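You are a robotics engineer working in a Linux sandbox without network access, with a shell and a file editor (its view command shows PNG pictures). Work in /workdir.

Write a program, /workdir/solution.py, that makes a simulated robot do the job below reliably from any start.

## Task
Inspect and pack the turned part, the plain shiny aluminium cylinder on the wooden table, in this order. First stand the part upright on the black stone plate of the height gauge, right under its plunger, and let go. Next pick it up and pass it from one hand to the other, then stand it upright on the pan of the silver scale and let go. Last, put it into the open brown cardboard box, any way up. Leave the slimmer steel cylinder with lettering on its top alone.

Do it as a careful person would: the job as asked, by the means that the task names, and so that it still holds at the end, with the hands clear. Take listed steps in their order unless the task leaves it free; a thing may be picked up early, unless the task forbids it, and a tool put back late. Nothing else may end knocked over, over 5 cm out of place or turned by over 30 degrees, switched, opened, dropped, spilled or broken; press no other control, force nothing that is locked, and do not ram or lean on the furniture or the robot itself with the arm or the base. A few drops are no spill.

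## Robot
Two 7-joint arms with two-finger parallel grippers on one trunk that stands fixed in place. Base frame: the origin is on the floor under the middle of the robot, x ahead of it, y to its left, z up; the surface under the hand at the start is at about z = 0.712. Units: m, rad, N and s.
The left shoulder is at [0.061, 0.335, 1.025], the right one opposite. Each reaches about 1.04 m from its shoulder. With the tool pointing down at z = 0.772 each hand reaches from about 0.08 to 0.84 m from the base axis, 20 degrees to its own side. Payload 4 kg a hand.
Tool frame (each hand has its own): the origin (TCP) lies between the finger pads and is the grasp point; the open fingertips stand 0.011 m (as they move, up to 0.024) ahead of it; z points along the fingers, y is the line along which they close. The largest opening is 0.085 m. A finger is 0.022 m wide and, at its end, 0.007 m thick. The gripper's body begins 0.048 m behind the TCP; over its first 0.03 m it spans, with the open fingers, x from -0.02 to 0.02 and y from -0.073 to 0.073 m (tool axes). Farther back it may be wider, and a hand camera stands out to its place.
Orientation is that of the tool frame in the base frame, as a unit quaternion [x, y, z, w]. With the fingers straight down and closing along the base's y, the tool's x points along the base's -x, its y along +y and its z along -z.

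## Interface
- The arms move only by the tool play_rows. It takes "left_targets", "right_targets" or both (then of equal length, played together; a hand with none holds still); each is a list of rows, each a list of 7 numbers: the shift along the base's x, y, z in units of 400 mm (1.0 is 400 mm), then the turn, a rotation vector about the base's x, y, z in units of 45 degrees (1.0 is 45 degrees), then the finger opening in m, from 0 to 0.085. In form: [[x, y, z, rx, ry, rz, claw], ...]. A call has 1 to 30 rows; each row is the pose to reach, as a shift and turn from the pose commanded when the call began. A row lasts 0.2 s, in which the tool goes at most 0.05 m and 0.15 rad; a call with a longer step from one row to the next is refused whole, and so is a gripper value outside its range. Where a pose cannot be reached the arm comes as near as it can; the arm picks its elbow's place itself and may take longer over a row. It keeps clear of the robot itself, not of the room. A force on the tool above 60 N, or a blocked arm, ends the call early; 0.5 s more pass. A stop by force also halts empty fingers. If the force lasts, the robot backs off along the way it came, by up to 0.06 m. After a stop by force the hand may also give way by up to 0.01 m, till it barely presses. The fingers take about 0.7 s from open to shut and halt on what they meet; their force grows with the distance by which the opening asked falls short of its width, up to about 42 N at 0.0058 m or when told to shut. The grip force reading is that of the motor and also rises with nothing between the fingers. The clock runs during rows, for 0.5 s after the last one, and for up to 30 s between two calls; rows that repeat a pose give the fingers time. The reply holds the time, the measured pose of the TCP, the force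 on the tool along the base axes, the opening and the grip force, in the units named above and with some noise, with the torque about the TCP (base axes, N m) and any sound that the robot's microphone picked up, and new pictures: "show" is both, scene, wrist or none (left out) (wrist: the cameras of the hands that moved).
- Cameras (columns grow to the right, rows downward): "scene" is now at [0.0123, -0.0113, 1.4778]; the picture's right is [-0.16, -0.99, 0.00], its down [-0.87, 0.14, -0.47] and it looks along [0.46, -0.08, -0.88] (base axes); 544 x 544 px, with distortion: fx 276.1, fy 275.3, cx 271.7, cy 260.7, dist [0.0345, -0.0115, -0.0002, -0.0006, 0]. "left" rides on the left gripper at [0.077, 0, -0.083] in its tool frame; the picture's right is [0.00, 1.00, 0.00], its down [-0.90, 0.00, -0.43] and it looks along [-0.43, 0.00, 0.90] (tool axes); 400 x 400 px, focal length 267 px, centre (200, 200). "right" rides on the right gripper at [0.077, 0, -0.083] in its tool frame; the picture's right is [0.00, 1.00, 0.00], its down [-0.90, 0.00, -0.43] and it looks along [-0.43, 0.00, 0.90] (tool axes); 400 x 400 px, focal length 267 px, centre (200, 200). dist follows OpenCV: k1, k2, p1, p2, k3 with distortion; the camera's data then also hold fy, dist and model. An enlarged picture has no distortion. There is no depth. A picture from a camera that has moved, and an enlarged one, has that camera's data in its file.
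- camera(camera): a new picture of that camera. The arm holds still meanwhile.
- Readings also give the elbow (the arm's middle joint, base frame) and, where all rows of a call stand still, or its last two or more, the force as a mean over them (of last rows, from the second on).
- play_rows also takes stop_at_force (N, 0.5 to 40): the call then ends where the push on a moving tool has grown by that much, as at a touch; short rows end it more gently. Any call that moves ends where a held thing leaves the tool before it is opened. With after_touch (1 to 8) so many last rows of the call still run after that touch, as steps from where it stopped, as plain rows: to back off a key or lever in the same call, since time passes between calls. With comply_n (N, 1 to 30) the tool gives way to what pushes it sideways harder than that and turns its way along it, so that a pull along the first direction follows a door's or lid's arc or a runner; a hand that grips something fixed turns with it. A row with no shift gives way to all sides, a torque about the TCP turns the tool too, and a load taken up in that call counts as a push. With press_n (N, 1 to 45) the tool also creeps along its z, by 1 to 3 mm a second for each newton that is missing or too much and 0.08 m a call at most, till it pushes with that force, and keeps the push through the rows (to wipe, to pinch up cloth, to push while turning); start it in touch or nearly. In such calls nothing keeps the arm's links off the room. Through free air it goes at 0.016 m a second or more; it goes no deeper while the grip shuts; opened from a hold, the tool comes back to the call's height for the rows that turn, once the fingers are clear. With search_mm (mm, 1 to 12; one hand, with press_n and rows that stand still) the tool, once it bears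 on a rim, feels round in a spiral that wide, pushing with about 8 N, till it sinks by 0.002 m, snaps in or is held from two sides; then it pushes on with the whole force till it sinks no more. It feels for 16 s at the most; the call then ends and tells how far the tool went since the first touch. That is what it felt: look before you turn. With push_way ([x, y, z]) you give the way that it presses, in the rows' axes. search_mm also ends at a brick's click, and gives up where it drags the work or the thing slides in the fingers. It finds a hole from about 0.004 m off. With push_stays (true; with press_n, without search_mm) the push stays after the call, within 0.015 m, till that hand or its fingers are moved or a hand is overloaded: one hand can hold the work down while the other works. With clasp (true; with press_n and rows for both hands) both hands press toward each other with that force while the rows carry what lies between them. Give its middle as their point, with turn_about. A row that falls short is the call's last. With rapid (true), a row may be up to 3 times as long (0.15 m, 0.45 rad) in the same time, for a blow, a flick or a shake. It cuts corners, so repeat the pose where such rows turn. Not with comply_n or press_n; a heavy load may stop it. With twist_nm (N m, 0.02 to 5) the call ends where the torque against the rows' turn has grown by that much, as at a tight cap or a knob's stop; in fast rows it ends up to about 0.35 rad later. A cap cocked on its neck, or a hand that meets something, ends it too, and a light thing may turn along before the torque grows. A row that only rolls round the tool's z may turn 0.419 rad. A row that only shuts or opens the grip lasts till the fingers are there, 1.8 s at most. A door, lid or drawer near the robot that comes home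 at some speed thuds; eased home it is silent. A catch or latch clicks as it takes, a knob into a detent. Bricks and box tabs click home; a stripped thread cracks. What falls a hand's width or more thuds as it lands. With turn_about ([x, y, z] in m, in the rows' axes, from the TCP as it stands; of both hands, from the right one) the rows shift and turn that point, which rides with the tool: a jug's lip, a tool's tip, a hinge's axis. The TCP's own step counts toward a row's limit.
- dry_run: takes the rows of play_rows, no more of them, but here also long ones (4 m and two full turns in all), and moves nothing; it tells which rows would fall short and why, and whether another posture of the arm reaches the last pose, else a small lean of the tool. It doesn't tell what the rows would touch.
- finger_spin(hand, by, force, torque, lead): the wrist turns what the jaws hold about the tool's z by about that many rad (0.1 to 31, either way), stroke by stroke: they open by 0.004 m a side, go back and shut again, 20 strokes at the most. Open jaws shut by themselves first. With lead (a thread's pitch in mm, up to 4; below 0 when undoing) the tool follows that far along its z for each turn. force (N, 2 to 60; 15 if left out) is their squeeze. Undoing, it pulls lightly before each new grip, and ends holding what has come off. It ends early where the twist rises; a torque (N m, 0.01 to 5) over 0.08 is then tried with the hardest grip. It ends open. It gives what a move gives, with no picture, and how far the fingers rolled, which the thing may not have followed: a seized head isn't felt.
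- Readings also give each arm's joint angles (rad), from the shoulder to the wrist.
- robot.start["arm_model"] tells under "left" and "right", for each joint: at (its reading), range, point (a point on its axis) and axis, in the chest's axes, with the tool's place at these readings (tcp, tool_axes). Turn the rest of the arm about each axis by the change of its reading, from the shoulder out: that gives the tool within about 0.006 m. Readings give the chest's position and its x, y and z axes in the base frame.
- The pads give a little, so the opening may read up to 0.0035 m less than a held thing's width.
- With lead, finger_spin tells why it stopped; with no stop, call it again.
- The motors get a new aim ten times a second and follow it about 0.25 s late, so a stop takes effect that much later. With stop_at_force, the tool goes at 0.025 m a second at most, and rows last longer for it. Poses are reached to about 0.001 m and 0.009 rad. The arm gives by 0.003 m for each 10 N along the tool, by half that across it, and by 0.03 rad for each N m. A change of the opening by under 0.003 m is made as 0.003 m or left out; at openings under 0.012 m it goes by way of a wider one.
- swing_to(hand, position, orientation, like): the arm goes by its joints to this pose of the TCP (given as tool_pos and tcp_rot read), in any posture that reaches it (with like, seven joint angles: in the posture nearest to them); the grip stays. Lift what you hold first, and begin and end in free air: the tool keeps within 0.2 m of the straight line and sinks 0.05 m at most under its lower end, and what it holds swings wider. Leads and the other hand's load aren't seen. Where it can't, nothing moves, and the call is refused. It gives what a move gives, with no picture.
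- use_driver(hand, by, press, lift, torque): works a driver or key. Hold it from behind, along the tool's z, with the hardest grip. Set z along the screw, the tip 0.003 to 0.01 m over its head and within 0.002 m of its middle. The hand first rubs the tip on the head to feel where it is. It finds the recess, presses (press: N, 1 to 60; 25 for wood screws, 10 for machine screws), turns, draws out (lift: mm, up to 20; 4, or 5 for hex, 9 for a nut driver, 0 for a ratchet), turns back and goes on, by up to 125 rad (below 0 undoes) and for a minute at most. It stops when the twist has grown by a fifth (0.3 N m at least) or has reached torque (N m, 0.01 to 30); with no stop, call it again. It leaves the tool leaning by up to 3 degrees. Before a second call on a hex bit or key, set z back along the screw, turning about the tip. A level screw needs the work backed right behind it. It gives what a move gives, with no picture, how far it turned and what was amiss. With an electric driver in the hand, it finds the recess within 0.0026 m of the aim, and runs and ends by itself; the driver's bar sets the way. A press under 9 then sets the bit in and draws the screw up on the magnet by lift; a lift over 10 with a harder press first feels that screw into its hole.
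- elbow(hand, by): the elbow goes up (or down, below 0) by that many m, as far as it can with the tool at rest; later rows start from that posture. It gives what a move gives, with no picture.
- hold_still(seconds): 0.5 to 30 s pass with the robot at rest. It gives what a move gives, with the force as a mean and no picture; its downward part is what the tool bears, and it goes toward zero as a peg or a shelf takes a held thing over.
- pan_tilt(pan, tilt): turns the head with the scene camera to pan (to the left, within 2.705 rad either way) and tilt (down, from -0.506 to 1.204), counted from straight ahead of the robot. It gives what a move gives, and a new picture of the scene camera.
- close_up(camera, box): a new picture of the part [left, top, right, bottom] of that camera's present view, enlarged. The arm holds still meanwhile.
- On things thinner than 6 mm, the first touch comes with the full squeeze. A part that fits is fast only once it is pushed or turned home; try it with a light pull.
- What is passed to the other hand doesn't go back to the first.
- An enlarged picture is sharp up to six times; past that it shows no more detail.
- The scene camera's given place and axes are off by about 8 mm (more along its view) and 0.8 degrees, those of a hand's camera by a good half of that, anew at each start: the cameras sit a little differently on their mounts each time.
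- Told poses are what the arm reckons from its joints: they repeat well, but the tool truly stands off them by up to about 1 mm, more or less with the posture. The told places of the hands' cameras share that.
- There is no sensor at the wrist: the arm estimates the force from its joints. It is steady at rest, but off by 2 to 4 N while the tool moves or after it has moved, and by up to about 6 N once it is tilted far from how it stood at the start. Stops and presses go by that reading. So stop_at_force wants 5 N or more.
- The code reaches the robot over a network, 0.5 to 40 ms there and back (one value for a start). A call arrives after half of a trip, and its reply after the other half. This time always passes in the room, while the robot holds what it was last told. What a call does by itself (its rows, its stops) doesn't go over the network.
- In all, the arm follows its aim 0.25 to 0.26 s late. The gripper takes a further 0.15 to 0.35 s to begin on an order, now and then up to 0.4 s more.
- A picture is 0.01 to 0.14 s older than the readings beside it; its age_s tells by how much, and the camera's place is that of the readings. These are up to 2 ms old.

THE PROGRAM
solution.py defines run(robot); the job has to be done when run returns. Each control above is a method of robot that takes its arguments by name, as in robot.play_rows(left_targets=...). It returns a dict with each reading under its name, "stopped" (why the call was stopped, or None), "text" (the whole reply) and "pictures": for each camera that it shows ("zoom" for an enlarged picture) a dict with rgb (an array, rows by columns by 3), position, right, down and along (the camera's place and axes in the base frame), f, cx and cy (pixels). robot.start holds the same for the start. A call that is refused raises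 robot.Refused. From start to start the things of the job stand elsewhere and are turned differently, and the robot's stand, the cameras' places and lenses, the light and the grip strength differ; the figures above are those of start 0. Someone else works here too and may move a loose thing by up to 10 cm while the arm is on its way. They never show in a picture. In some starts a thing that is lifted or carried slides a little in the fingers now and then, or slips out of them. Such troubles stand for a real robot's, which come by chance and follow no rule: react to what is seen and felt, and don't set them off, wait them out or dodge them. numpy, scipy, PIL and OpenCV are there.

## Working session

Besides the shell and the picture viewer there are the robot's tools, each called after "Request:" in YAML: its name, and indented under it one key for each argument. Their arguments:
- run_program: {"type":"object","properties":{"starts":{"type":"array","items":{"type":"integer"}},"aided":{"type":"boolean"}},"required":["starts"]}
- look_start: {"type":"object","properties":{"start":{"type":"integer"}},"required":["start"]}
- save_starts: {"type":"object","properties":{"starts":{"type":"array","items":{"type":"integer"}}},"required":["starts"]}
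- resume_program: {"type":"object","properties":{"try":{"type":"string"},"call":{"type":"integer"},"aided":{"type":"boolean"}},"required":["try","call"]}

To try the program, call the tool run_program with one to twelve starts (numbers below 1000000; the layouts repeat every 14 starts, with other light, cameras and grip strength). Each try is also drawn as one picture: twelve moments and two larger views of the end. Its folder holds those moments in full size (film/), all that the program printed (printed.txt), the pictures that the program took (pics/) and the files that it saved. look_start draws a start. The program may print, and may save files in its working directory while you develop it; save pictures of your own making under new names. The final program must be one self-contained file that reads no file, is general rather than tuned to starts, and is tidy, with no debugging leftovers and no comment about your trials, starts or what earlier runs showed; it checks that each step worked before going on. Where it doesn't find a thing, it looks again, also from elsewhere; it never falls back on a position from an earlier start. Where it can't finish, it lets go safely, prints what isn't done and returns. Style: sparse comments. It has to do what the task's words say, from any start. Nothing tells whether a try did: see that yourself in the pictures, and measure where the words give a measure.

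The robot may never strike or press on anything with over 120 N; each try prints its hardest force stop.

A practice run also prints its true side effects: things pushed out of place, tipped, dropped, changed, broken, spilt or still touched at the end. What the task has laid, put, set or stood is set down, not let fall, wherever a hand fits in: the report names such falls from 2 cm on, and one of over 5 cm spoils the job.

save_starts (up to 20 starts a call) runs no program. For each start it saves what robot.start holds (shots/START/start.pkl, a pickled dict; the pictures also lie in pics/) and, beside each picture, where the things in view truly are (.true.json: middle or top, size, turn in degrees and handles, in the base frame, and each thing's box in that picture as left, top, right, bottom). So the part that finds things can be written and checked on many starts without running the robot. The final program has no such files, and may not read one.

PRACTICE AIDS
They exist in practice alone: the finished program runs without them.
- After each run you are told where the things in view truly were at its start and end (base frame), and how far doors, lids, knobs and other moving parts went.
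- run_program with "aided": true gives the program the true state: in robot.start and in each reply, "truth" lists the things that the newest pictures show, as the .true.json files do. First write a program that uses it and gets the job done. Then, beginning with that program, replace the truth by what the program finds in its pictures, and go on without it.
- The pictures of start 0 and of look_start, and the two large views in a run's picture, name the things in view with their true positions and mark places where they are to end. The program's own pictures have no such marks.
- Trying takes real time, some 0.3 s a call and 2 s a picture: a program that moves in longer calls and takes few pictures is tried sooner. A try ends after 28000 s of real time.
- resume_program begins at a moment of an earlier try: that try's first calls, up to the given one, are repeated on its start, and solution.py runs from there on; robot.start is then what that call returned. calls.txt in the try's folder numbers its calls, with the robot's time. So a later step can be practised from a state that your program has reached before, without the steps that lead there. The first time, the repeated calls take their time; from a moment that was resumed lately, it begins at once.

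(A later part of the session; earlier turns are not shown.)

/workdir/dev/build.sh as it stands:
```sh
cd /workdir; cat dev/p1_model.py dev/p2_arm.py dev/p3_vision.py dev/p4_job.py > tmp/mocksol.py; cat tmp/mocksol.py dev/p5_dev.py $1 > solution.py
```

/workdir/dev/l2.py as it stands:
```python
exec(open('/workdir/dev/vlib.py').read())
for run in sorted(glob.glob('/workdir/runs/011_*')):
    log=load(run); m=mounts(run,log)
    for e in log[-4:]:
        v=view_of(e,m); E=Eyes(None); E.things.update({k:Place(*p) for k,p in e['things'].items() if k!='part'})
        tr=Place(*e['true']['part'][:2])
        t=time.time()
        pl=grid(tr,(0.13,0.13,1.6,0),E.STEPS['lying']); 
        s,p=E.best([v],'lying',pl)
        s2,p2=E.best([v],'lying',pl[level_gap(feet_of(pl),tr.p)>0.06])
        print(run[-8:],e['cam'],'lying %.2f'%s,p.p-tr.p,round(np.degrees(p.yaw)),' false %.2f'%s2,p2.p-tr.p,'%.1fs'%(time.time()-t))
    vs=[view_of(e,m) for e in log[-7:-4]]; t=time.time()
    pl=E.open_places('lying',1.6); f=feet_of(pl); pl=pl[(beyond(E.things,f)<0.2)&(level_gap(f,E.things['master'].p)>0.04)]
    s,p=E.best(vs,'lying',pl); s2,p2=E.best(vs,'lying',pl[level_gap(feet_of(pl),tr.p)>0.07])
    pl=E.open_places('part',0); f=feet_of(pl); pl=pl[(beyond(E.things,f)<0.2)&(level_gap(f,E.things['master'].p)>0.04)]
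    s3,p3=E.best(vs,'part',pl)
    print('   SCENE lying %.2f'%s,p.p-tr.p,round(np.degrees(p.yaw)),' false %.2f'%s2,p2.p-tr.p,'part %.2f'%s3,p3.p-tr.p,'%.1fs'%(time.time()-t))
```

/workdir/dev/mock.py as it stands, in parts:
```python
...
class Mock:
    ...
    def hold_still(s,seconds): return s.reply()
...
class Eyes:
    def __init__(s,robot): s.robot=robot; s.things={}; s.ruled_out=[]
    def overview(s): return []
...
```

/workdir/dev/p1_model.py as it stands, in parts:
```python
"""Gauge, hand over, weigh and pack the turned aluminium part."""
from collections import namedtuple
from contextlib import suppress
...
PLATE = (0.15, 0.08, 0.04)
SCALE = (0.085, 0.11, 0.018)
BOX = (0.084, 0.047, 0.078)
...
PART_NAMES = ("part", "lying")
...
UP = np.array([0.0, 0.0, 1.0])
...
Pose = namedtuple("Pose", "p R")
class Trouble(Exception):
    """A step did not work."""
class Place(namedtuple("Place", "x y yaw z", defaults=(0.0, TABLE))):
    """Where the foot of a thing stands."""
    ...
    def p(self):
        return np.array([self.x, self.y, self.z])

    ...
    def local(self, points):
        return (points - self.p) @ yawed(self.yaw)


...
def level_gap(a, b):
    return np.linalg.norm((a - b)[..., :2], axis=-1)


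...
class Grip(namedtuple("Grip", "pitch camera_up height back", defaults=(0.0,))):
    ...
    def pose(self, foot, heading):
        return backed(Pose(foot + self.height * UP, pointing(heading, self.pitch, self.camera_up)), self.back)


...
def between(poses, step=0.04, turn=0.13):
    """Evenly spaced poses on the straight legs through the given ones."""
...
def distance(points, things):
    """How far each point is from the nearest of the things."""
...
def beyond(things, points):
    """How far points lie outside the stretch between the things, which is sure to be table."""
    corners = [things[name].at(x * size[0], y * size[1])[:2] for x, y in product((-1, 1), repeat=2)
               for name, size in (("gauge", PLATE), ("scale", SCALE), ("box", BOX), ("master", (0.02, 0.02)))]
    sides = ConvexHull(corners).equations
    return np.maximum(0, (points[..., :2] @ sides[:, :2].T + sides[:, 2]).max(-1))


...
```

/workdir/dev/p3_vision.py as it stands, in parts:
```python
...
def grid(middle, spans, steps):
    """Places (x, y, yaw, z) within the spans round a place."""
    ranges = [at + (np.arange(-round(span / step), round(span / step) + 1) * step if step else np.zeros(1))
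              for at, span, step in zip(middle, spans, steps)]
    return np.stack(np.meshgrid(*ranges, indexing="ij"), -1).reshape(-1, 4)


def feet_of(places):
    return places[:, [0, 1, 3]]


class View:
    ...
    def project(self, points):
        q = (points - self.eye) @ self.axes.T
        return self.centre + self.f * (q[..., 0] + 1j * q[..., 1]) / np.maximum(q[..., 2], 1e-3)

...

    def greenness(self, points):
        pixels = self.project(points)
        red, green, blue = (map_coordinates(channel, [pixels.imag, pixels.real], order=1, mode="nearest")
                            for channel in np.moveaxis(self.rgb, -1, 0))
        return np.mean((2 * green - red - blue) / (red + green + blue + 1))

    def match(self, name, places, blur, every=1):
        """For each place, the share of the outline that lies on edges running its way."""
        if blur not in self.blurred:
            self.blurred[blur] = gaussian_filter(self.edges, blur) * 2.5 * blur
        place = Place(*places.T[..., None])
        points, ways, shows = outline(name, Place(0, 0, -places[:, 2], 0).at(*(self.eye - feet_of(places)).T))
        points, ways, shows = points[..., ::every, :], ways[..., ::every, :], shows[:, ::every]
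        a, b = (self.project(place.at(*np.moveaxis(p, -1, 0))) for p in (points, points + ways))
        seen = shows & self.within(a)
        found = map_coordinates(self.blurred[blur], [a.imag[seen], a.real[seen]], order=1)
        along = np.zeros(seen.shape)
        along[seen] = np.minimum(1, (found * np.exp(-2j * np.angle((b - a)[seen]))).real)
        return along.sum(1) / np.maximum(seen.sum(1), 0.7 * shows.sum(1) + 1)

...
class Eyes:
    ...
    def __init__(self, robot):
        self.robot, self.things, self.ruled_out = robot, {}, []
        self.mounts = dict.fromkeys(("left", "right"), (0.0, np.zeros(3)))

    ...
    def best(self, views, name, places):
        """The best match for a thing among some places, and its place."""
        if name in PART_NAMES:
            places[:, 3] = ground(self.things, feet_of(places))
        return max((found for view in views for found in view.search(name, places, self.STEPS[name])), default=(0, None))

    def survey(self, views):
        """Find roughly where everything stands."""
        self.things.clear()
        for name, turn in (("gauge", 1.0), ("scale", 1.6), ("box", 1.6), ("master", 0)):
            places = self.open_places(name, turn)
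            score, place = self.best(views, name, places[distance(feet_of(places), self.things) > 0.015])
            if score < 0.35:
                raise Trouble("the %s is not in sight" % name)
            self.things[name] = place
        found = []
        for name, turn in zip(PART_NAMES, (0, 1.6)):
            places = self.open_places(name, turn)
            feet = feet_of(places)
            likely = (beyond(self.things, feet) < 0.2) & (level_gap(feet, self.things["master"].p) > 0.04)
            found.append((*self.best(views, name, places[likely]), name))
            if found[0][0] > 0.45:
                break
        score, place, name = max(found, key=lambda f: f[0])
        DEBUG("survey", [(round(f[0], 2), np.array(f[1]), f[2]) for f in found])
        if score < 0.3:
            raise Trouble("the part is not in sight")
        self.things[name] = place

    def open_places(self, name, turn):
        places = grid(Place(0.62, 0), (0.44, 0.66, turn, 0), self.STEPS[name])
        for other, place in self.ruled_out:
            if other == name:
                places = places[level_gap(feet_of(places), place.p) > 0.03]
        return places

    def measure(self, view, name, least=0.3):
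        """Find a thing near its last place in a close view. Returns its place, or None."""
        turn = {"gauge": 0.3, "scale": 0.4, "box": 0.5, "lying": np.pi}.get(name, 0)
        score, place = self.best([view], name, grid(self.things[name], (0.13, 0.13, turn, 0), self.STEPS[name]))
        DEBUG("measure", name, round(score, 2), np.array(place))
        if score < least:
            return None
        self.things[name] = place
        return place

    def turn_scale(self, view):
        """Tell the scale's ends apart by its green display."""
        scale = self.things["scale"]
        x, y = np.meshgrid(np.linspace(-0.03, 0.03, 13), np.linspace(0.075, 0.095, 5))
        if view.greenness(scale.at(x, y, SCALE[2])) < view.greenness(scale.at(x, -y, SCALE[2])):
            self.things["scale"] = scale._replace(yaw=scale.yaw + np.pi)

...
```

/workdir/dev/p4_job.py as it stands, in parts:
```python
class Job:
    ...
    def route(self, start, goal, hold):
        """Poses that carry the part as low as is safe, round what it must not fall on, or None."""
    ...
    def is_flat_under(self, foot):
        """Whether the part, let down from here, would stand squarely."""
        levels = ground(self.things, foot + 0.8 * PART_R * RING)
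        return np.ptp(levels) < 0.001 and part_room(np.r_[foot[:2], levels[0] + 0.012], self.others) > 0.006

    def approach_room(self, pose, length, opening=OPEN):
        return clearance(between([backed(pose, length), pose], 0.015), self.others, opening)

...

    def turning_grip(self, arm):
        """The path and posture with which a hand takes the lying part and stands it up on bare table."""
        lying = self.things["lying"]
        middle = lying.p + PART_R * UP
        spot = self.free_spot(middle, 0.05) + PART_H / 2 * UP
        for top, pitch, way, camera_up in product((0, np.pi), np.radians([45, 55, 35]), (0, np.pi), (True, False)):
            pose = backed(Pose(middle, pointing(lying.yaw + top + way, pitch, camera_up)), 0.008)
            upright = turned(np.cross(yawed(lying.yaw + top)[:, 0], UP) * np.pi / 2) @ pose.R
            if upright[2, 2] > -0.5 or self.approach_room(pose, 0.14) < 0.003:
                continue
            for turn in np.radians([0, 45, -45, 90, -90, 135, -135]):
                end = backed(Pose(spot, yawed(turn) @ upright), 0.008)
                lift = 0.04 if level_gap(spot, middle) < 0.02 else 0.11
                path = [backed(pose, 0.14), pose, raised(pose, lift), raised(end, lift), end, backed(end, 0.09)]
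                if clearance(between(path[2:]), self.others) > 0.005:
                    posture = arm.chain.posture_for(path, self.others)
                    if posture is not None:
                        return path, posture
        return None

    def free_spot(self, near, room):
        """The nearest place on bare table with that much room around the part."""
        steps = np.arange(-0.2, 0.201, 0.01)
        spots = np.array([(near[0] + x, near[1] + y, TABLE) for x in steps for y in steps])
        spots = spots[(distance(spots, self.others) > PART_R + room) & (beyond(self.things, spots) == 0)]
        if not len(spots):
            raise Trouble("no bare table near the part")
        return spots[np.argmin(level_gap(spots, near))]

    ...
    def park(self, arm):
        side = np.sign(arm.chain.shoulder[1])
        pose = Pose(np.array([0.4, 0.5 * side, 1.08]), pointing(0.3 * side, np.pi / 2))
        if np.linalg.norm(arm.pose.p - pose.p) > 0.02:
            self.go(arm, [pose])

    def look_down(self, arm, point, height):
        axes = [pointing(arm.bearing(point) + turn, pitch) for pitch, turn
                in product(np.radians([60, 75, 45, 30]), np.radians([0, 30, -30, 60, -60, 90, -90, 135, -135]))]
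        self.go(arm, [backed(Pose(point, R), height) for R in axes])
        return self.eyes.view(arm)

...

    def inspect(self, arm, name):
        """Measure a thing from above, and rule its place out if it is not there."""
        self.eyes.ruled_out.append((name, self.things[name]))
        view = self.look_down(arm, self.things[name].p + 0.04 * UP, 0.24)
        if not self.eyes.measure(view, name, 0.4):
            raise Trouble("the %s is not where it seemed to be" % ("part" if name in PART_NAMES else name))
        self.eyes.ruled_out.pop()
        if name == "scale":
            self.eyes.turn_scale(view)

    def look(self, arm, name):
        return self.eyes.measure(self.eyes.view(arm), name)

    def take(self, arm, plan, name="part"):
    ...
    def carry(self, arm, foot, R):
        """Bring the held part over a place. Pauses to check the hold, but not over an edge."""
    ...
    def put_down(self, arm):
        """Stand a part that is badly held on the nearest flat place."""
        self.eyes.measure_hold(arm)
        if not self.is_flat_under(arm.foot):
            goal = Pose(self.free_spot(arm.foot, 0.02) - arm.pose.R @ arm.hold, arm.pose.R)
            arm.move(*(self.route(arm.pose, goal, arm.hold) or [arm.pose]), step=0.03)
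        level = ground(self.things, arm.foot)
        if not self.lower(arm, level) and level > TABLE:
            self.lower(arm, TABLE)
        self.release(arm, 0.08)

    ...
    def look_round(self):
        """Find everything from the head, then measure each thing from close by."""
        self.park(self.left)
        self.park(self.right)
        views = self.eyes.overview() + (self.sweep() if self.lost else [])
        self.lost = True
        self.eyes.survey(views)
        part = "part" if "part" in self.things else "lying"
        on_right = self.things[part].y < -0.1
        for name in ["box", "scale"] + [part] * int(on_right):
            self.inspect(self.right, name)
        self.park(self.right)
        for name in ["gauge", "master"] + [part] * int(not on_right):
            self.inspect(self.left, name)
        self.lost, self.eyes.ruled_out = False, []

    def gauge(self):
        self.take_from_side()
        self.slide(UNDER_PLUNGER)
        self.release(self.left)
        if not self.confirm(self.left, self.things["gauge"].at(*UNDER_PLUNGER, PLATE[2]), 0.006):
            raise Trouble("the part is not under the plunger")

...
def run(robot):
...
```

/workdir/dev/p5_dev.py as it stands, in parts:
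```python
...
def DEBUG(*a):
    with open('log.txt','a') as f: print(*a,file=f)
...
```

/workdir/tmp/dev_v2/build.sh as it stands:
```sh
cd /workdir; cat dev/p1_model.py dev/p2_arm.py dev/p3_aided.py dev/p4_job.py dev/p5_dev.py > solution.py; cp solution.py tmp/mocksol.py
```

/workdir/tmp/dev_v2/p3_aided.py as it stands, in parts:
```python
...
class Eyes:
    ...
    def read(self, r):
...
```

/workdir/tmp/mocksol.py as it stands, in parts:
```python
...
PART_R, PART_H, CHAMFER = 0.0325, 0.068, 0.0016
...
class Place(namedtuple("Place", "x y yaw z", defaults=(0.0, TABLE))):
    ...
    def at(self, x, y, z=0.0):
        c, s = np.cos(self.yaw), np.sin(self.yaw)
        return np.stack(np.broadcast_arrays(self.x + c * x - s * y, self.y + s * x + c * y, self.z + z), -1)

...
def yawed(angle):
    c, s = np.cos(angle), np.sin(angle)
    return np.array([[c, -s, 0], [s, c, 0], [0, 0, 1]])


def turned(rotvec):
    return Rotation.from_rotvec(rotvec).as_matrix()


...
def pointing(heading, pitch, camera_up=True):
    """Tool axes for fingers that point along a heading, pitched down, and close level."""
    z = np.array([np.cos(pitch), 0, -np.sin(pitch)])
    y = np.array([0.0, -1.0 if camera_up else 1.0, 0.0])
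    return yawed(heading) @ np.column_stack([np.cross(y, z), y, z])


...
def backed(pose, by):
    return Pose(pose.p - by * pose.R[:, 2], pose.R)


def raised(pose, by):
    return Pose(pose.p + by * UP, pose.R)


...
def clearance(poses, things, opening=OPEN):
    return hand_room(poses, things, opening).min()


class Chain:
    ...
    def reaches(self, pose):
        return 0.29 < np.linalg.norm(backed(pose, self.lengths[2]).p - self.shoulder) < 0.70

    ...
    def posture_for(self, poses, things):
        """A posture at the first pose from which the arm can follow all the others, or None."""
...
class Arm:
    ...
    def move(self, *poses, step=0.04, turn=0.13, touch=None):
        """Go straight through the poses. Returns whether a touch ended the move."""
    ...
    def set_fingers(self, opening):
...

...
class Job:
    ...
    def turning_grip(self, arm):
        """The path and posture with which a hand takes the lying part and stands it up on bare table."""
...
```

```bash
cd /workdir; python3 - <<'EOF'
s=open('dev/p3_vision.py').read()
s=s.replace('''    def greenness(self, points):
        pixels = self.project(points)
        red, green, blue = (map_coordinates(channel, [pixels.imag, pixels.real], order=1, mode="nearest")
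                            for channel in np.moveaxis(self.rgb, -1, 0))
        return np.mean((2 * green - red - blue) / (red + green + blue + 1))
''','''    def colour(self, points, channel):
        pixels = self.project(points)
        return map_coordinates(self.rgb[..., channel], [pixels.imag, pixels.real], order=1, mode="nearest") + 1

    def greenness(self, points):
        red, green, blue = (self.colour(points, channel) for channel in range(3))
        return np.mean((2 * green - red - blue) / (red + green + blue))

    def gleam(self, place, band):
        """From 0 to 1, how far the band of a lying part outshines what lies beyond both its ends."""
        x, y, z = np.moveaxis(band, -1, 0)
        inside, outside = (self.colour(place.at(reach * x, y, z), 2).reshape(len(x), 2, -1).mean(-1) for reach in (0.7, 1.35))
        return np.clip(2.5 * np.log(inside / outside).min(1), 0, 1)
''')
s=s.replace('''        points, ways, shows = points[..., ::every, :], ways''','''        weight = 0.5 + 0.5 * self.gleam(place, points[:, :30:3]) if name == "lying" else 1
        points, ways, shows = points[..., ::every, :], ways''')
s=s.replace("return along.sum(1) / np.maximum","return weight * along.sum(1) / np.maximum")
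open('dev/p3_vision.py','w').write(s)
EOF
OMP_NUM_THREADS=1 python3 dev/l2.py
```

```text
1_start0 left lying 0.62 [-0.0022 -0.003   0.    ] -3  false 0.22 [ 0.0784 -0.0454  0.04  ] 0.5s
1_start0 left lying 0.66 [-0.0019 -0.0034  0.    ] -4  false 0.18 [ 0.0919 -0.0341  0.04  ] 0.5s
1_start0 right lying 0.49 [-0.0004 -0.0079  0.    ] -4  false 0.25 [ 0.0832 -0.045   0.04  ] 0.5s
1_start0 right lying 0.59 [ 0.0004 -0.0004  0.    ] -4  false 0.23 [-0.138  -0.0634  0.    ] 0.5s
   SCENE lying 0.58 [ 0.0057 -0.0075  0.    ] -4  false 0.27 [ 0.011 -0.621  0.004] part 0.41 [0.4685 0.181  0.    ] 10.2s
1_start1 left lying 0.54 [-0.0004  0.0004  0.    ] 88  false 0.18 [-0.0484  0.096   0.04  ] 0.5s
1_start1 left lying 0.57 [0.0004 0.0004 0.    ] 89  false 0.15 [0.0604 0.0844 0.04  ] 0.5s
1_start1 right lying 0.51 [-0.      0.0004  0.    ] 90  false 0.21 [-0.0465  0.0784  0.04  ] 0.5s
1_start1 right lying 0.62 [0.0004 0.0004 0.    ] 90  false 0.17 [-0.0364  0.0911  0.04  ] 0.5s
   SCENE lying 0.58 [-0.0218  0.008   0.    ] 96  false 0.37 [ 0.3458 -0.388   0.    ] part 0.47 [0.201  0.2735 0.    ] 12.3s
_start11 left lying 0.60 [-0.0015  0.0008  0.    ] 90  false 0.19 [-0.0427  0.0983  0.04  ] 0.5s
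_start11 left lying 0.69 [-0.0007  0.0008  0.    ] 90  false 0.15 [0.0821 0.087  0.04  ] 0.5s
_start11 right lying 0.66 [-0.0015 -0.0011  0.    ] -90  false 0.21 [-0.0409  0.078   0.04  ] 0.5s
_start11 right lying 0.72 [-0.0011 -0.0011  0.    ] 90  false 0.18 [-0.1009  0.0784  0.    ] 0.5s
   SCENE lying 0.68 [-0.0128  0.012   0.    ] -87  false 0.35 [ 0.3382 -0.204   0.    ] part 0.41 [-0.1435  0.272   0.    ] 11.5s
_start13 left lying 0.48 [ 0.0008 -0.0015  0.    ] -88  false 0.20 [-0.0458  0.096   0.04  ] 0.5s
_start13 left lying 0.58 [-0.0004 -0.0008  0.    ] -88  false 0.30 [-0.1065  0.0964  0.    ] 0.5s
_start13 right lying 0.58 [-0.0011 -0.0026  0.    ] 92  false 0.22 [-0.0435  0.0904  0.04  ] 0.5s
_start13 right lying 0.67 [-0.0008 -0.0023  0.    ] -88  false 0.17 [-0.1046  0.108   0.    ] 0.5s
   SCENE lying 0.58 [-0.0072  0.0057  0.    ] 93  false 0.35 [ 0.3857 -0.2935  0.    ] part 0.37 [0.236  0.3505 0.    ] 12.0s
1_start2 left lying 0.65 [-0.0022  0.      0.    ] 0  false 0.19 [ 0.0874 -0.0034  0.04  ] 0.5s
1_start2 left lying 0.64 [-0.0019 -0.0015  0.    ] -1  false 0.22 [ 0.0893 -0.0079  0.04  ] 0.5s
1_start2 right lying 0.58 [-0.0004  0.0023  0.    ] -1  false 0.30 [ 0.078  -0.0113  0.04  ] 0.5s
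1_start2 right lying 0.61 [0.0004 0.0008 0.    ] 0  false 0.23 [ 0.0799 -0.0079  0.04  ] 0.5s
   SCENE lying 0.60 [0.0132 0.0015 0.    ] 0  false 0.31 [-0.1495 -0.2378  0.004 ] part 0.46 [0.3725 0.2035 0.    ] 10.7s
1_start5 left lying 0.54 [-0.0105  0.003   0.    ] 63  false 0.21 [0.0473 0.096  0.04  ] 0.5s
1_start5 left lying 0.67 [-0.0007 -0.0008  0.    ] 62  false 0.16 [-0.0338  0.1275  0.    ] 0.5s
1_start5 right lying 0.54 [0.     0.0004 0.    ] 61  false 0.18 [0.0517 0.0758 0.04  ] 0.5s
1_start5 right lying 0.58 [-0.0008  0.      0.    ] 62  false 0.22 [-0.144   0.0506  0.    ] 0.5s
   SCENE lying 0.56 [ 0.0012 -0.0108  0.    ] 62  false 0.35 [-0.3242  0.1265  0.    ] part 0.33 [0.306 0.353 0.   ] 10.8s
1_start6 left lying 0.58 [-0.0007  0.0004  0.    ] 90  false 0.19 [-0.0424  0.0964  0.04  ] 0.4s
1_start6 left lying 0.61 [-0.0004  0.      0.    ] 90  false 0.16 [0.0806 0.0866 0.04  ] 0.5s
1_start6 right lying 0.60 [ 0.     -0.0015  0.    ] -90  false 0.23 [-0.0371  0.0881  0.04  ] 0.4s
1_start6 right lying 0.63 [-0.0004 -0.0011  0.    ] -91  false 0.19 [-0.0274  0.0885  0.04  ] 0.5s
   SCENE lying 0.59 [-0.0198 -0.0232  0.    ] 95  false 0.26 [ 0.35   -0.4207  0.    ] part 0.32 [-0.0375 -0.025   0.    ] 10.6s
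1_start7 left lying 0.52 [ 0.0019 -0.0015  0.    ] 92  false 0.22 [-0.0488  0.0975  0.04  ] 0.5s
1_start7 left lying 0.64 [ 0.0008 -0.0011  0.    ] 92  false 0.17 [-0.1103  0.0934  0.    ] 0.5s
1_start7 right lying 0.55 [-0.0011  0.0004  0.    ] -87  false 0.21 [-0.0525  0.0818  0.04  ] 0.4s
1_start7 right lying 0.64 [-0.0004  0.0004  0.    ] -89  false 0.18 [-0.0405  0.0922  0.04  ] 0.4s
   SCENE lying 0.58 [-0.0158  0.0088  0.    ] -89  false 0.27 [0.2137 0.1738 0.04  ] part 0.38 [0.215  0.3575 0.    ] 9.7s
1_start8 left lying 0.47 [-0.0011  0.0083  0.    ] 5  false 0.22 [0.0922 0.051  0.018 ] 0.5s
1_start8 left lying 0.56 [-0.0007  0.0019  0.    ] 2  false 0.18 [0.0934 0.0405 0.018 ] 0.4s
1_start8 right lying 0.44 [-0.0011 -0.0015  0.    ] 1  false 0.18 [0.0724 0.0409 0.018 ] 0.5s
1_start8 right lying 0.46 [-0.0011 -0.0015  0.    ] 1  false 0.20 [-0.1342 -0.0956  0.    ] 0.5s
   SCENE lying 0.36 [-0.4475 -0.225   0.    ] 90  false 0.36 [-0.4475 -0.225   0.    ] part 0.36 [0.2825 0.4165 0.04  ] 10.1s
1_start9 left lying 0.66 [-0.0004  0.0019  0.    ] 1  false 0.22 [0.0915 0.0488 0.04  ] 0.4s
1_start9 left lying 0.73 [-0.0004  0.0011  0.    ] 1  false 0.17 [0.0769 0.0375 0.04  ] 0.5s
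1_start9 right lying 0.58 [ 0.0007 -0.0015  0.    ] 0  false 0.22 [ 0.0953 -0.0413  0.04  ] 0.4s
1_start9 right lying 0.67 [-0.0004 -0.0011  0.    ] 0  false 0.19 [ 0.0934 -0.0315  0.04  ] 0.5s
   SCENE lying 0.67 [-0.0002 -0.0155  0.    ] 0  false 0.30 [-0.0782 -0.3665  0.004 ] part 0.33 [0.3895 0.003  0.    ] 9.8s
```

```bash
cd /workdir; python3 - <<'EOF'
s=open('dev/p3_vision.py').read()
a=s.index('    def survey(self, views):'); b=s.index('    def turn_scale(self, view):')
s=s[:a]+'''    def survey(self, views):
        """Find roughly where everything stands."""
        last = [self.things[name] for name in PART_NAMES if name in self.things]
        self.things.clear()
        for name, turn in (("gauge", 1.0), ("scale", 1.6), ("box", 1.6), ("master", 0)):
            places = self.open_places(name, turn)
            score, place = self.best(views, name, places[distance(feet_of(places), self.things) > 0.015])
            if score < 0.35:
                raise Trouble("the %s is not in sight" % name)
            self.things[name] = place
        found = []
        for name, turn in zip(PART_NAMES, (0, 1.6)):
            places = self.open_places(name, turn)
            feet = feet_of(places)
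            likely = (beyond(self.things, feet) < 0.2) & (level_gap(feet, self.things["master"].p) > 0.04)
            found += [self.best(views, name, places[likely])] + [(0.5, place) for place in last]
            score, place = max(found, key=lambda f: f[0])
            DEBUG("survey", name, [(round(f[0], 2), np.array(f[1])) for f in found])
            if score >= 0.5:
                break
        if score < 0.3:
            raise Trouble("the part is not in sight")
        self.things["part"] = place

    def open_places(self, name, turn):
        places = grid(Place(0.62, 0), (0.44, 0.66, turn, 0), self.STEPS[name])
        for other, place in self.ruled_out:
            if other == name or {other, name} == set(PART_NAMES):
                places = places[level_gap(feet_of(places), place.p) > 0.03]
        return places

    def measure(self, view, name, least=0.3):
        """Find a thing near its last place in a close view. Returns its place, or None."""
        turn = {"gauge": 0.3, "scale": 0.4, "box": 0.5, "lying": 1.6}.get(name, 0)
        score, place = self.best([view], name, grid(self.things[name], (0.13, 0.13, turn, 0), self.STEPS[name]))
        DEBUG("measure", name, round(score, 2), np.array(place))
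        if score < least:
            return None
        self.things[name] = place
        return place

    def measure_toppled(self, view):
        """Find the part lying near its last place. Its ends look alike; the top is the one that points away."""
        self.things["lying"] = last = self.things.pop("part")
        lying = self.measure(view, "lying", 0.38)
        if not lying:
            self.things["part"] = self.things.pop("lying")
        elif lying.local(last.p)[0] > 0.02:
            self.things["lying"] = lying._replace(yaw=lying.yaw + np.pi)
        return lying

'''+s[b:]
s=s.replace("self.robot, self.things, self.ruled_out = robot, {}, []","self.robot, self.things, self.ruled_out = robot, {}, deque(maxlen=3)")
open('dev/p3_vision.py','w').write(s)
s=open('dev/p1_model.py').read()
s=s.replace("from collections import namedtuple","from collections import deque, namedtuple")
open('dev/p1_model.py','w').write(s)
s=open('dev/p4_job.py').read()
a=s.index('    def inspect(self, arm, name):'); b=s.index('    def look(self, arm, name):')
s=s[:a]+'''    def inspect(self, arm, name):
        """Measure a thing from above, and rule its place out if it is not there."""
        try:
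            view = self.look_down(arm, self.things[name].p + 0.04 * UP, 0.24)
            if not (self.eyes.measure(view, name, 0.4) or name == "part" and self.eyes.measure_toppled(view)):
                raise Trouble("the %s is not where it seemed to be" % name)
        except Trouble:
            self.eyes.ruled_out.append((name, self.things.pop(name)))
            raise
        if name == "scale":
            self.eyes.turn_scale(view)

'''+s[b:]
a=s.index('        part = "part" if "part" in self.things else "lying"'); b=s.index('    def gauge(self):')
s=s[:a]+'''        on_right = self.things["part"].y < -0.1
        for name in ["box", "scale"] + ["part"] * int(on_right):
            self.inspect(self.right, name)
        self.park(self.right)
        for name in ["gauge", "master"] + ["part"] * int(not on_right):
            self.inspect(self.left, name)
        self.lost = False
        self.eyes.ruled_out.clear()

'''+s[b:]
open('dev/p4_job.py','w').write(s)
EOF
cat > dev/sab2.py <<'EOF'

def edge_depth(job,name,foot):
    size={'gauge':PLATE,'scale':SCALE,'box':BOX}[name]; q=job.things[name].local(foot)
    return min(size[0]-abs(q[0]),size[1]-abs(q[1]))
def hook(job):
    g=np.random.default_rng(int(abs(job.left.pose.p@[1e4,3e4,7e4])+job.robot.start['pictures']['scene']['f']*10)); carry=job.carry
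    plan=[('gauge',-0.008),('gauge',-0.02),('scale',-0.008),('box',-0.01),('box',0.01),('box',0.04)]
    todo=[plan[i] for i in g.permutation(6)[:2]]
    def sab(arm,foot,R):
        hold=arm.hold; route=between(job.route(arm.pose,Pose(foot-R@hold,R),hold),0.004)
        for name,depth in list(todo):
            d=np.array([edge_depth(job,name,p.p+p.R@hold) for p in route])-depth
            k=np.nonzero(np.sign(d[1:])!=np.sign(d[:-1]))[0]
            if len(k):
                todo.remove((name,depth)); arm.move(*route[:k[0]+1:6],route[k[0]],step=0.03); at=arm.foot
                arm.hold=None; arm.set_fingers(0.075); job.robot.hold_still(seconds=2); arm.lost_at=at
                print('DROP',name,depth,arm.hand,'at',at); DEBUG('DROP',name,depth,at)
                raise Trouble('dropped on purpose')
        return carry(arm,foot,R)
    job.carry=sab
EOF
sed -i 's/s.ruled_out=\[\]/s.ruled_out=[]/' dev/mock.py; sh dev/build.sh dev/sab2.py; OMP_NUM_THREADS=1 python3 dev/mock.py 0 4
```

```text
0 ok room 0.0100 sim 215 calls 99 pics 53 cpu 1.1 [ 0.    -0.     0.004]
1 ok room 0.0101 sim 212 calls 101 pics 56 cpu 1.5 [-0.    -0.     0.004]
2 ok room 0.0101 sim 209 calls 96 pics 51 cpu 1.1 [0.    0.    0.004]
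3 ok room 0.0082 sim 214 calls 96 pics 50 cpu 1.1 [ 0.    -0.     0.004]
```

```bash
cd /workdir; cat > dev/l3.py <<'EOF'
import sys; sys.argv=['x','0','0']
exec(open('/workdir/dev/mock.py').read())
g=np.random.default_rng(0); bad=0;n=0; up=0
for i in range(14):
    m=Mock(i); job=S.Job(m)
    for k in range(12):
        job.things.clear(); job.things.update({a:b for a,b in m.T.items() if a!='part'})
        name=['gauge','scale','box'][k%3]; size={'gauge':S.PLATE,'scale':S.SCALE,'box':S.BOX}[name]
        for _ in range(100):
            side=g.integers(4); out=g.uniform(0.045,0.08); t=g.uniform(-1,1)
            loc=[(size[0]+out,t*size[1]),(t*size[0],size[1]+out),(-size[0]-out,t*size[1]),(t*size[0],-size[1]-out)][side]
            p=m.T[name].at(*loc); yaw=m.T[name].yaw+side*np.pi/2+g.normal()*0.15
            if S.beyond(job.things,p)==0 and S.distance(p,job.others)>0.044: break
        else: continue
        job.things['lying']=S.Place(p[0],p[1],yaw)
        arm=job.left if name=='gauge' else job.right
        t=time.time(); r=job.turning_grip(arm); n+=1
        if r is None: bad+=1; print(i,name,side,np.round(p,2),round(np.degrees(yaw)),'none','room %.3f'%S.distance(p,job.others),'%.1f'%(time.time()-t))
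        else:
            path=r[0]; top=path[4].R@path[1].R.T@S.yawed(yaw)[:,0]; up+=top[2]>0
print(n,bad,up)
EOF
OMP_NUM_THREADS=1 python3 dev/l3.py
```

```text
0 gauge 3 [0.72 0.19 0.71] 267 none room 0.051 0.0
0 gauge 2 [0.41 0.3  0.71] 177 none room 0.057 0.0
0 box 1 [ 0.49 -0.33  0.71] -9 none room 0.059 0.0
1 gauge 2 [0.51 0.33 0.71] 194 none room 0.055 0.0
1 gauge 2 [0.51 0.29 0.71] 196 none room 0.062 0.0
1 scale 1 [0.73 0.09 0.71] 90 none room 0.078 0.0
1 box 1 [ 0.5  -0.39  0.71] -6 none room 0.049 0.0
1 gauge 2 [0.52 0.36 0.71] 176 none room 0.046 0.0
1 box 1 [ 0.52 -0.34  0.71] -12 none room 0.074 0.0
1 gauge 3 [0.85 0.15 0.71] 269 none room 0.073 0.0
1 scale 1 [0.81 0.08 0.71] 84 none room 0.061 0.0
2 gauge 3 [0.75 0.08 0.71] 272 none room 0.046 0.0
2 scale 2 [ 0.55 -0.21  0.71] 187 none room 0.057 0.1
2 box 3 [0.39 0.01 0.71] 402 none room 0.066 0.0
2 gauge 2 [0.46 0.26 0.71] 179 none room 0.060 0.0
2 scale 2 [ 0.54 -0.1   0.71] 180 none room 0.070 0.0
2 scale 1 [ 0.77 -0.02  0.71] 89 none room 0.069 0.0
2 box 3 [0.35 0.04 0.71] 394 none room 0.071 0.0
2 gauge 2 [0.45 0.24 0.71] 185 none room 0.068 0.0
3 scale 2 [ 0.53 -0.17  0.71] 182 none room 0.047 0.0
3 gauge 3 [0.63 0.1  0.71] 264 none room 0.053 0.0
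3 gauge 2 [0.45 0.18 0.71] 185 none room 0.066 0.0
3 scale 1 [0.75 0.01 0.71] 95 none room 0.069 0.0
3 box 2 [ 0.56 -0.19  0.71] 25 none room 0.045 0.0
4 gauge 3 [0.63 0.07 0.71] 265 none room 0.071 0.0
4 gauge 3 [0.71 0.09 0.71] 267 none room 0.045 0.0
4 gauge 3 [0.64 0.07 0.71] 270 none room 0.065 0.0
4 gauge 2 [0.44 0.15 0.71] 192 none room 0.060 0.0
4 scale 2 [ 0.51 -0.25  0.71] 188 none room 0.077 0.0
5 scale 1 [0.88 0.16 0.71] 78 none room 0.079 0.0
5 box 2 [ 0.57 -0.11  0.71] 49 none room 0.079 0.0
5 gauge 2 [0.59 0.4  0.71] 189 none room 0.076 0.0
5 box 2 [ 0.54 -0.13  0.71] 69 none room 0.053 0.0
5 gauge 2 [0.62 0.41 0.71] 189 none room 0.050 0.0
5 scale 1 [0.82 0.15 0.71] 99 none room 0.069 0.0
5 scale 3 [ 0.77 -0.19  0.71] 273 none room 0.052 0.1
5 box 2 [ 0.52 -0.1   0.71] 49 none room 0.059 0.0
6 gauge 3 [0.69 0.15 0.71] 268 none room 0.058 0.0
6 gauge 3 [0.8  0.13 0.71] 271 none room 0.076 0.0
6 gauge 2 [0.47 0.26 0.71] 174 none room 0.051 0.0
6 scale 2 [ 0.55 -0.22  0.71] 175 none room 0.052 0.1
6 gauge 3 [0.67 0.15 0.71] 276 none room 0.060 0.0
7 scale 2 [ 0.57 -0.37  0.71] 183 none room 0.049 0.0
7 gauge 3 [ 0.74 -0.03  0.71] 282 none room 0.068 0.0
7 scale 1 [ 0.76 -0.1   0.71] 97 none room 0.071 0.0
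7 box 3 [ 0.49 -0.26  0.71] 358 none room 0.062 0.0
7 gauge 3 [ 0.68 -0.03  0.71] 281 none room 0.071 0.0
7 gauge 3 [ 0.7  -0.03  0.71] 283 none room 0.071 0.0
7 scale 2 [ 0.55 -0.29  0.71] 180 none room 0.073 0.0
8 gauge 3 [0.85 0.08 0.71] 273 none room 0.058 0.0
8 scale 1 [0.82 0.   0.71] 105 none room 0.074 0.1
8 box 3 [ 0.51 -0.04  0.71] 93 none room 0.048 0.0
8 gauge 3 [0.99 0.08 0.71] 265 none room 0.059 0.0
8 scale 1 [ 0.81 -0.01  0.71] 79 none room 0.062 0.0
8 gauge 3 [0.84 0.06 0.71] 278 none room 0.079 0.0
8 scale 1 [ 0.8  -0.02  0.71] 84 none room 0.047 0.0
8 box 2 [ 0.58 -0.1   0.71] 2 none room 0.057 0.0
8 gauge 3 [0.84 0.09 0.71] 282 none room 0.053 0.0
8 scale 1 [0.86 0.01 0.71] 101 none room 0.079 0.0
8 box 2 [ 0.57 -0.09  0.71] -14 none room 0.049 0.0
9 gauge 3 [ 0.69 -0.04  0.71] 274 none room 0.054 0.0
9 scale 2 [ 0.59 -0.2   0.71] 185 none room 0.066 0.0
9 box 1 [ 0.54 -0.24  0.71] 25 none room 0.055 0.0
9 scale 2 [ 0.61 -0.23  0.71] 179 none room 0.049 0.0
9 box 1 [ 0.56 -0.28  0.71] 15 none room 0.055 0.0
9 gauge 2 [0.52 0.08 0.71] 171 none room 0.046 0.0
9 box 1 [ 0.53 -0.18  0.71] 22 none room 0.076 0.0
10 gauge 3 [ 0.8  -0.02  0.71] 272 none room 0.051 0.0
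10 scale 1 [ 0.79 -0.12  0.71] 100 none room 0.052 0.0
10 gauge 2 [0.5  0.09 0.71] 172 none room 0.072 0.0
10 scale 2 [ 0.61 -0.26  0.71] 184 none room 0.045 0.0
10 gauge 3 [ 0.82 -0.04  0.71] 270 none room 0.073 0.0
10 scale 1 [ 0.75 -0.1   0.71] 91 none room 0.074 0.0
10 gauge 3 [ 0.8  -0.04  0.71] 276 none room 0.072 0.0
10 box 1 [ 0.49 -0.2   0.71] 38 none room 0.066 0.0
11 scale 1 [0.78 0.03 0.71] 86 none room 0.064 0.0
11 gauge 3 [0.88 0.12 0.71] 272 none room 0.049 0.0
11 scale 2 [ 0.63 -0.23  0.71] 177 none room 0.052 0.0
11 box 3 [ 0.49 -0.09  0.71] 433 none room 0.073 0.0
11 gauge 2 [0.57 0.23 0.71] 176 none room 0.048 0.0
11 scale 1 [0.85 0.01 0.71] 109 none room 0.045 0.0
11 box 2 [ 0.64 -0.19  0.71] 355 none room 0.054 0.0
11 scale 2 [ 0.65 -0.17  0.71] 182 none room 0.060 0.0
12 gauge 3 [0.72 0.08 0.71] 280 none room 0.055 0.0
12 scale 1 [ 0.81 -0.02  0.71] 85 none room 0.058 0.0
12 gauge 3 [0.83 0.08 0.71] 273 none room 0.049 0.0
12 scale 1 [ 0.8  -0.03  0.71] 89 none room 0.050 0.0
12 box 2 [ 0.53 -0.28  0.71] -7 none room 0.066 0.0
12 gauge 3 [0.71 0.06 0.71] 266 none room 0.074 0.0
12 box 2 [ 0.54 -0.31  0.71] 1 none room 0.056 0.0
13 scale 1 [ 0.65 -0.02  0.71] 114 none room 0.048 0.1
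13 gauge 2 [0.47 0.14 0.71] 176 none room 0.064 0.0
13 scale 2 [ 0.56 -0.27  0.71] 186 none room 0.058 0.1
13 gauge 3 [0.81 0.07 0.71] 267 none room 0.073 0.0
168 94 52
```

```bash
cd /workdir; python3 - <<'EOF'
s=open('dev/p4_job.py').read()
a=s.index('    def turning_grip(self, arm):'); b=s.index('    def free_spot(self, near, room):')
s=s[:a]+'''    def turning_grip(self, arm):
        """The path and posture with which a hand takes the lying part and stands it up on bare table."""
        lying = self.things["lying"]
        middle = lying.p + PART_R * UP
        spots = [self.free_spot(middle, room) + PART_H / 2 * UP for room in (0.05, 0.1)]
        for top, lean, pitch, camera_up in product((0, np.pi), (0, 0.25, -0.25), np.radians([55, 65, 45, 75, 35]), (False, True)):
            axis = yawed(lying.yaw + top)[:, 0]
            pose = backed(Pose(middle, turned(lean * axis) @ pointing(lying.yaw + top + np.pi, pitch, camera_up)), 0.008)
            if not arm.chain.reaches(pose) or self.approach_room(pose, 0.14) < 0.003:
                continue
            for spot, turn in product(spots, np.radians([0, 30, -30, 60, -60, 90, -90, 120, -120, 150, -150])):
                end = backed(Pose(spot, yawed(turn) @ turned(np.cross(axis, UP) * np.pi / 2) @ pose.R), 0.008)
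                for lift in (0.035, 0.07, 0.11):
                    path = [backed(pose, 0.14), pose, raised(pose, lift), raised(end, lift), end, backed(end, 0.09)]
                    middles = np.array([backed(at, -0.008).p for at in between(path[2:4], 0.02)])
                    if distance(middles, self.others).min() > 0.052 and clearance(between(path[2:]), self.others) > 0.005:
                        posture = arm.chain.posture_for(path, self.others)
                        if posture is not None:
                            DEBUG("turning grip", top, lean, np.degrees([pitch, turn]), camera_up, lift, spot)
                            return path, posture
                        break
        return None

'''+s[b:]
open('dev/p4_job.py','w').write(s)
EOF
cat > dev/l3.py <<'EOF'
import sys; A,B=int(sys.argv[1]),int(sys.argv[2]); sys.argv=['x','0','0']
exec(open('/workdir/dev/mock.py').read())
g=np.random.default_rng(0); bad=0;n=0; up=0; S.print=lambda *a:None; tm=0
carry=S.Job.carry
for i in range(A,B):
    m=Mock(i); cases=[]
    def spy(job,arm,foot,R):
        hold=arm.hold; route=S.between(job.route(arm.pose,S.Pose(foot-R@hold,R),hold),0.004)
        for name,size in (('gauge',S.PLATE),('scale',S.SCALE),('box',S.BOX)):
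            q=np.array([job.things[name].local(p.p+p.R@hold) for p in route]); d=(np.array(size[:2])-np.abs(q[:,:2]))
            dd=d.min(1)+0.012
            for k in np.nonzero(np.sign(dd[1:])!=np.sign(dd[:-1]))[0]:
                ax=d[k].argmin(); way=np.zeros(2); way[ax]=np.sign(q[k,ax])
                cases.append((arm.hand,name,job.things[name].at(*(q[k,:2]+0.055*way)),job.things[name].yaw+np.arctan2(way[1],way[0])))
        return carry(job,arm,foot,R)
    S.Job.carry=spy; S.run(m)
    job=S.Job(m)
    for hand,name,p,yaw in cases:
        job.things.clear(); job.things.update({a:b for a,b in m.T.items() if a!='part'})
        if S.distance(p,job.others)<0.036: continue
        yaw+=g.normal()*0.15; job.things['lying']=S.Place(p[0],p[1],yaw); arm=getattr(job,hand)
        t=time.time(); r=job.turning_grip(arm); n+=1; tm=max(tm,time.time()-t)
        if r is None: bad+=1; print(i,hand,name,np.round(p,2),round(np.degrees(yaw)),'none','room %.3f'%S.distance(p,job.others),'%.1f'%(time.time()-t))
        else:
            path=r[0]; top=path[4].R@path[1].R.T@S.yawed(yaw)[:,0]; up+=top[2]>0
            if top[2]<0: print(i,hand,name,np.round(p,2),round(np.degrees(yaw)),'upside down','room %.3f'%S.distance(p,job.others))
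print(n,'none',bad,'top up',up,'max time',tm)
EOF
sh dev/build.sh dev/sab2.py; OMP_NUM_THREADS=1 python3 dev/l3.py 0 14
```

```text
Traceback (most recent call last):
  File "/workdir/dev/l3.py", line 22, in <module>
    t=time.time(); r=job.turning_grip(arm); n+=1; tm=max(tm,time.time()-t)
                     ~~~~~~~~~~~~~~~~^^^^^
  File "/workdir/tmp/mocksol.py", line 800, in turning_grip
    spots = [self.free_spot(middle, room) + PART_H / 2 * UP for room in (0.05, 0.1)]
             ~~~~~~~~~~~~~~^^^^^^^^^^^^^^
  File "/workdir/tmp/mocksol.py", line 825, in free_spot
    raise Trouble("no bare table near the part")
S.Trouble: no bare table near the part
```

```bash
cd /workdir; python3 - <<'EOF'
s=open('dev/p4_job.py').read()
a=s.index('    def free_spot(self, near, room):'); b=s.index('    # Moves')
s=s[:a]+'''    def free_spots(self, near, room):
        """Places on bare table with that much room around the part, nearest first."""
        spots = feet_of(grid(Place(*near[:2]), (0.24, 0.24, 0, 0), (0.02, 0.02, 0, 0)))
        spots = spots[(distance(spots, self.others) > PART_R + room) & (beyond(self.things, spots) == 0)]
        return spots[np.argsort(level_gap(spots, near))]

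'''+s[b:]
s=s.replace("spots = [self.free_spot(middle, room) + PART_H / 2 * UP for room in (0.05, 0.1)]","spots = self.free_spots(middle, 0.03)[:60:6] + PART_H / 2 * UP")
s=s.replace('''        if not self.is_flat_under(arm.foot):
            goal = Pose(self.free_spot(arm.foot, 0.02) - arm.pose.R @ arm.hold, arm.pose.R)
''','''        spots = self.free_spots(arm.foot, 0.02)
        if len(spots) and not self.is_flat_under(arm.foot):
            goal = Pose(spots[0] - arm.pose.R @ arm.hold, arm.pose.R)
''')
s=s.replace('''                end = backed(Pose(spot, yawed(turn) @ turned(np.cross(axis, UP) * np.pi / 2) @ pose.R), 0.008)
''','''                end = backed(Pose(spot, yawed(turn) @ turned(np.cross(axis, UP) * np.pi / 2) @ pose.R), 0.008)
                if not arm.chain.reaches(end) or self.approach_room(end, 0.09) < 0.005:
                    continue
''')
open('dev/p4_job.py','w').write(s)
EOF
sh dev/build.sh dev/sab2.py; OMP_NUM_THREADS=1 python3 dev/l3.py 0 14
```

```text
8 left gauge [0.76 0.07 0.71] -83 upside down room 0.068
8 left gauge [0.8  0.08 0.71] -77 upside down room 0.063
8 right box [ 0.59 -0.15  0.71] 20 upside down room 0.068
9 left gauge [ 0.64 -0.05  0.71] -88 upside down room 0.065
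10 left gauge [ 0.62 -0.03  0.71] -79 upside down room 0.064
11 right box [ 0.65 -0.21  0.71] 359 upside down room 0.054
68 none 0 top up 62 max time 0.3700745105743408
```

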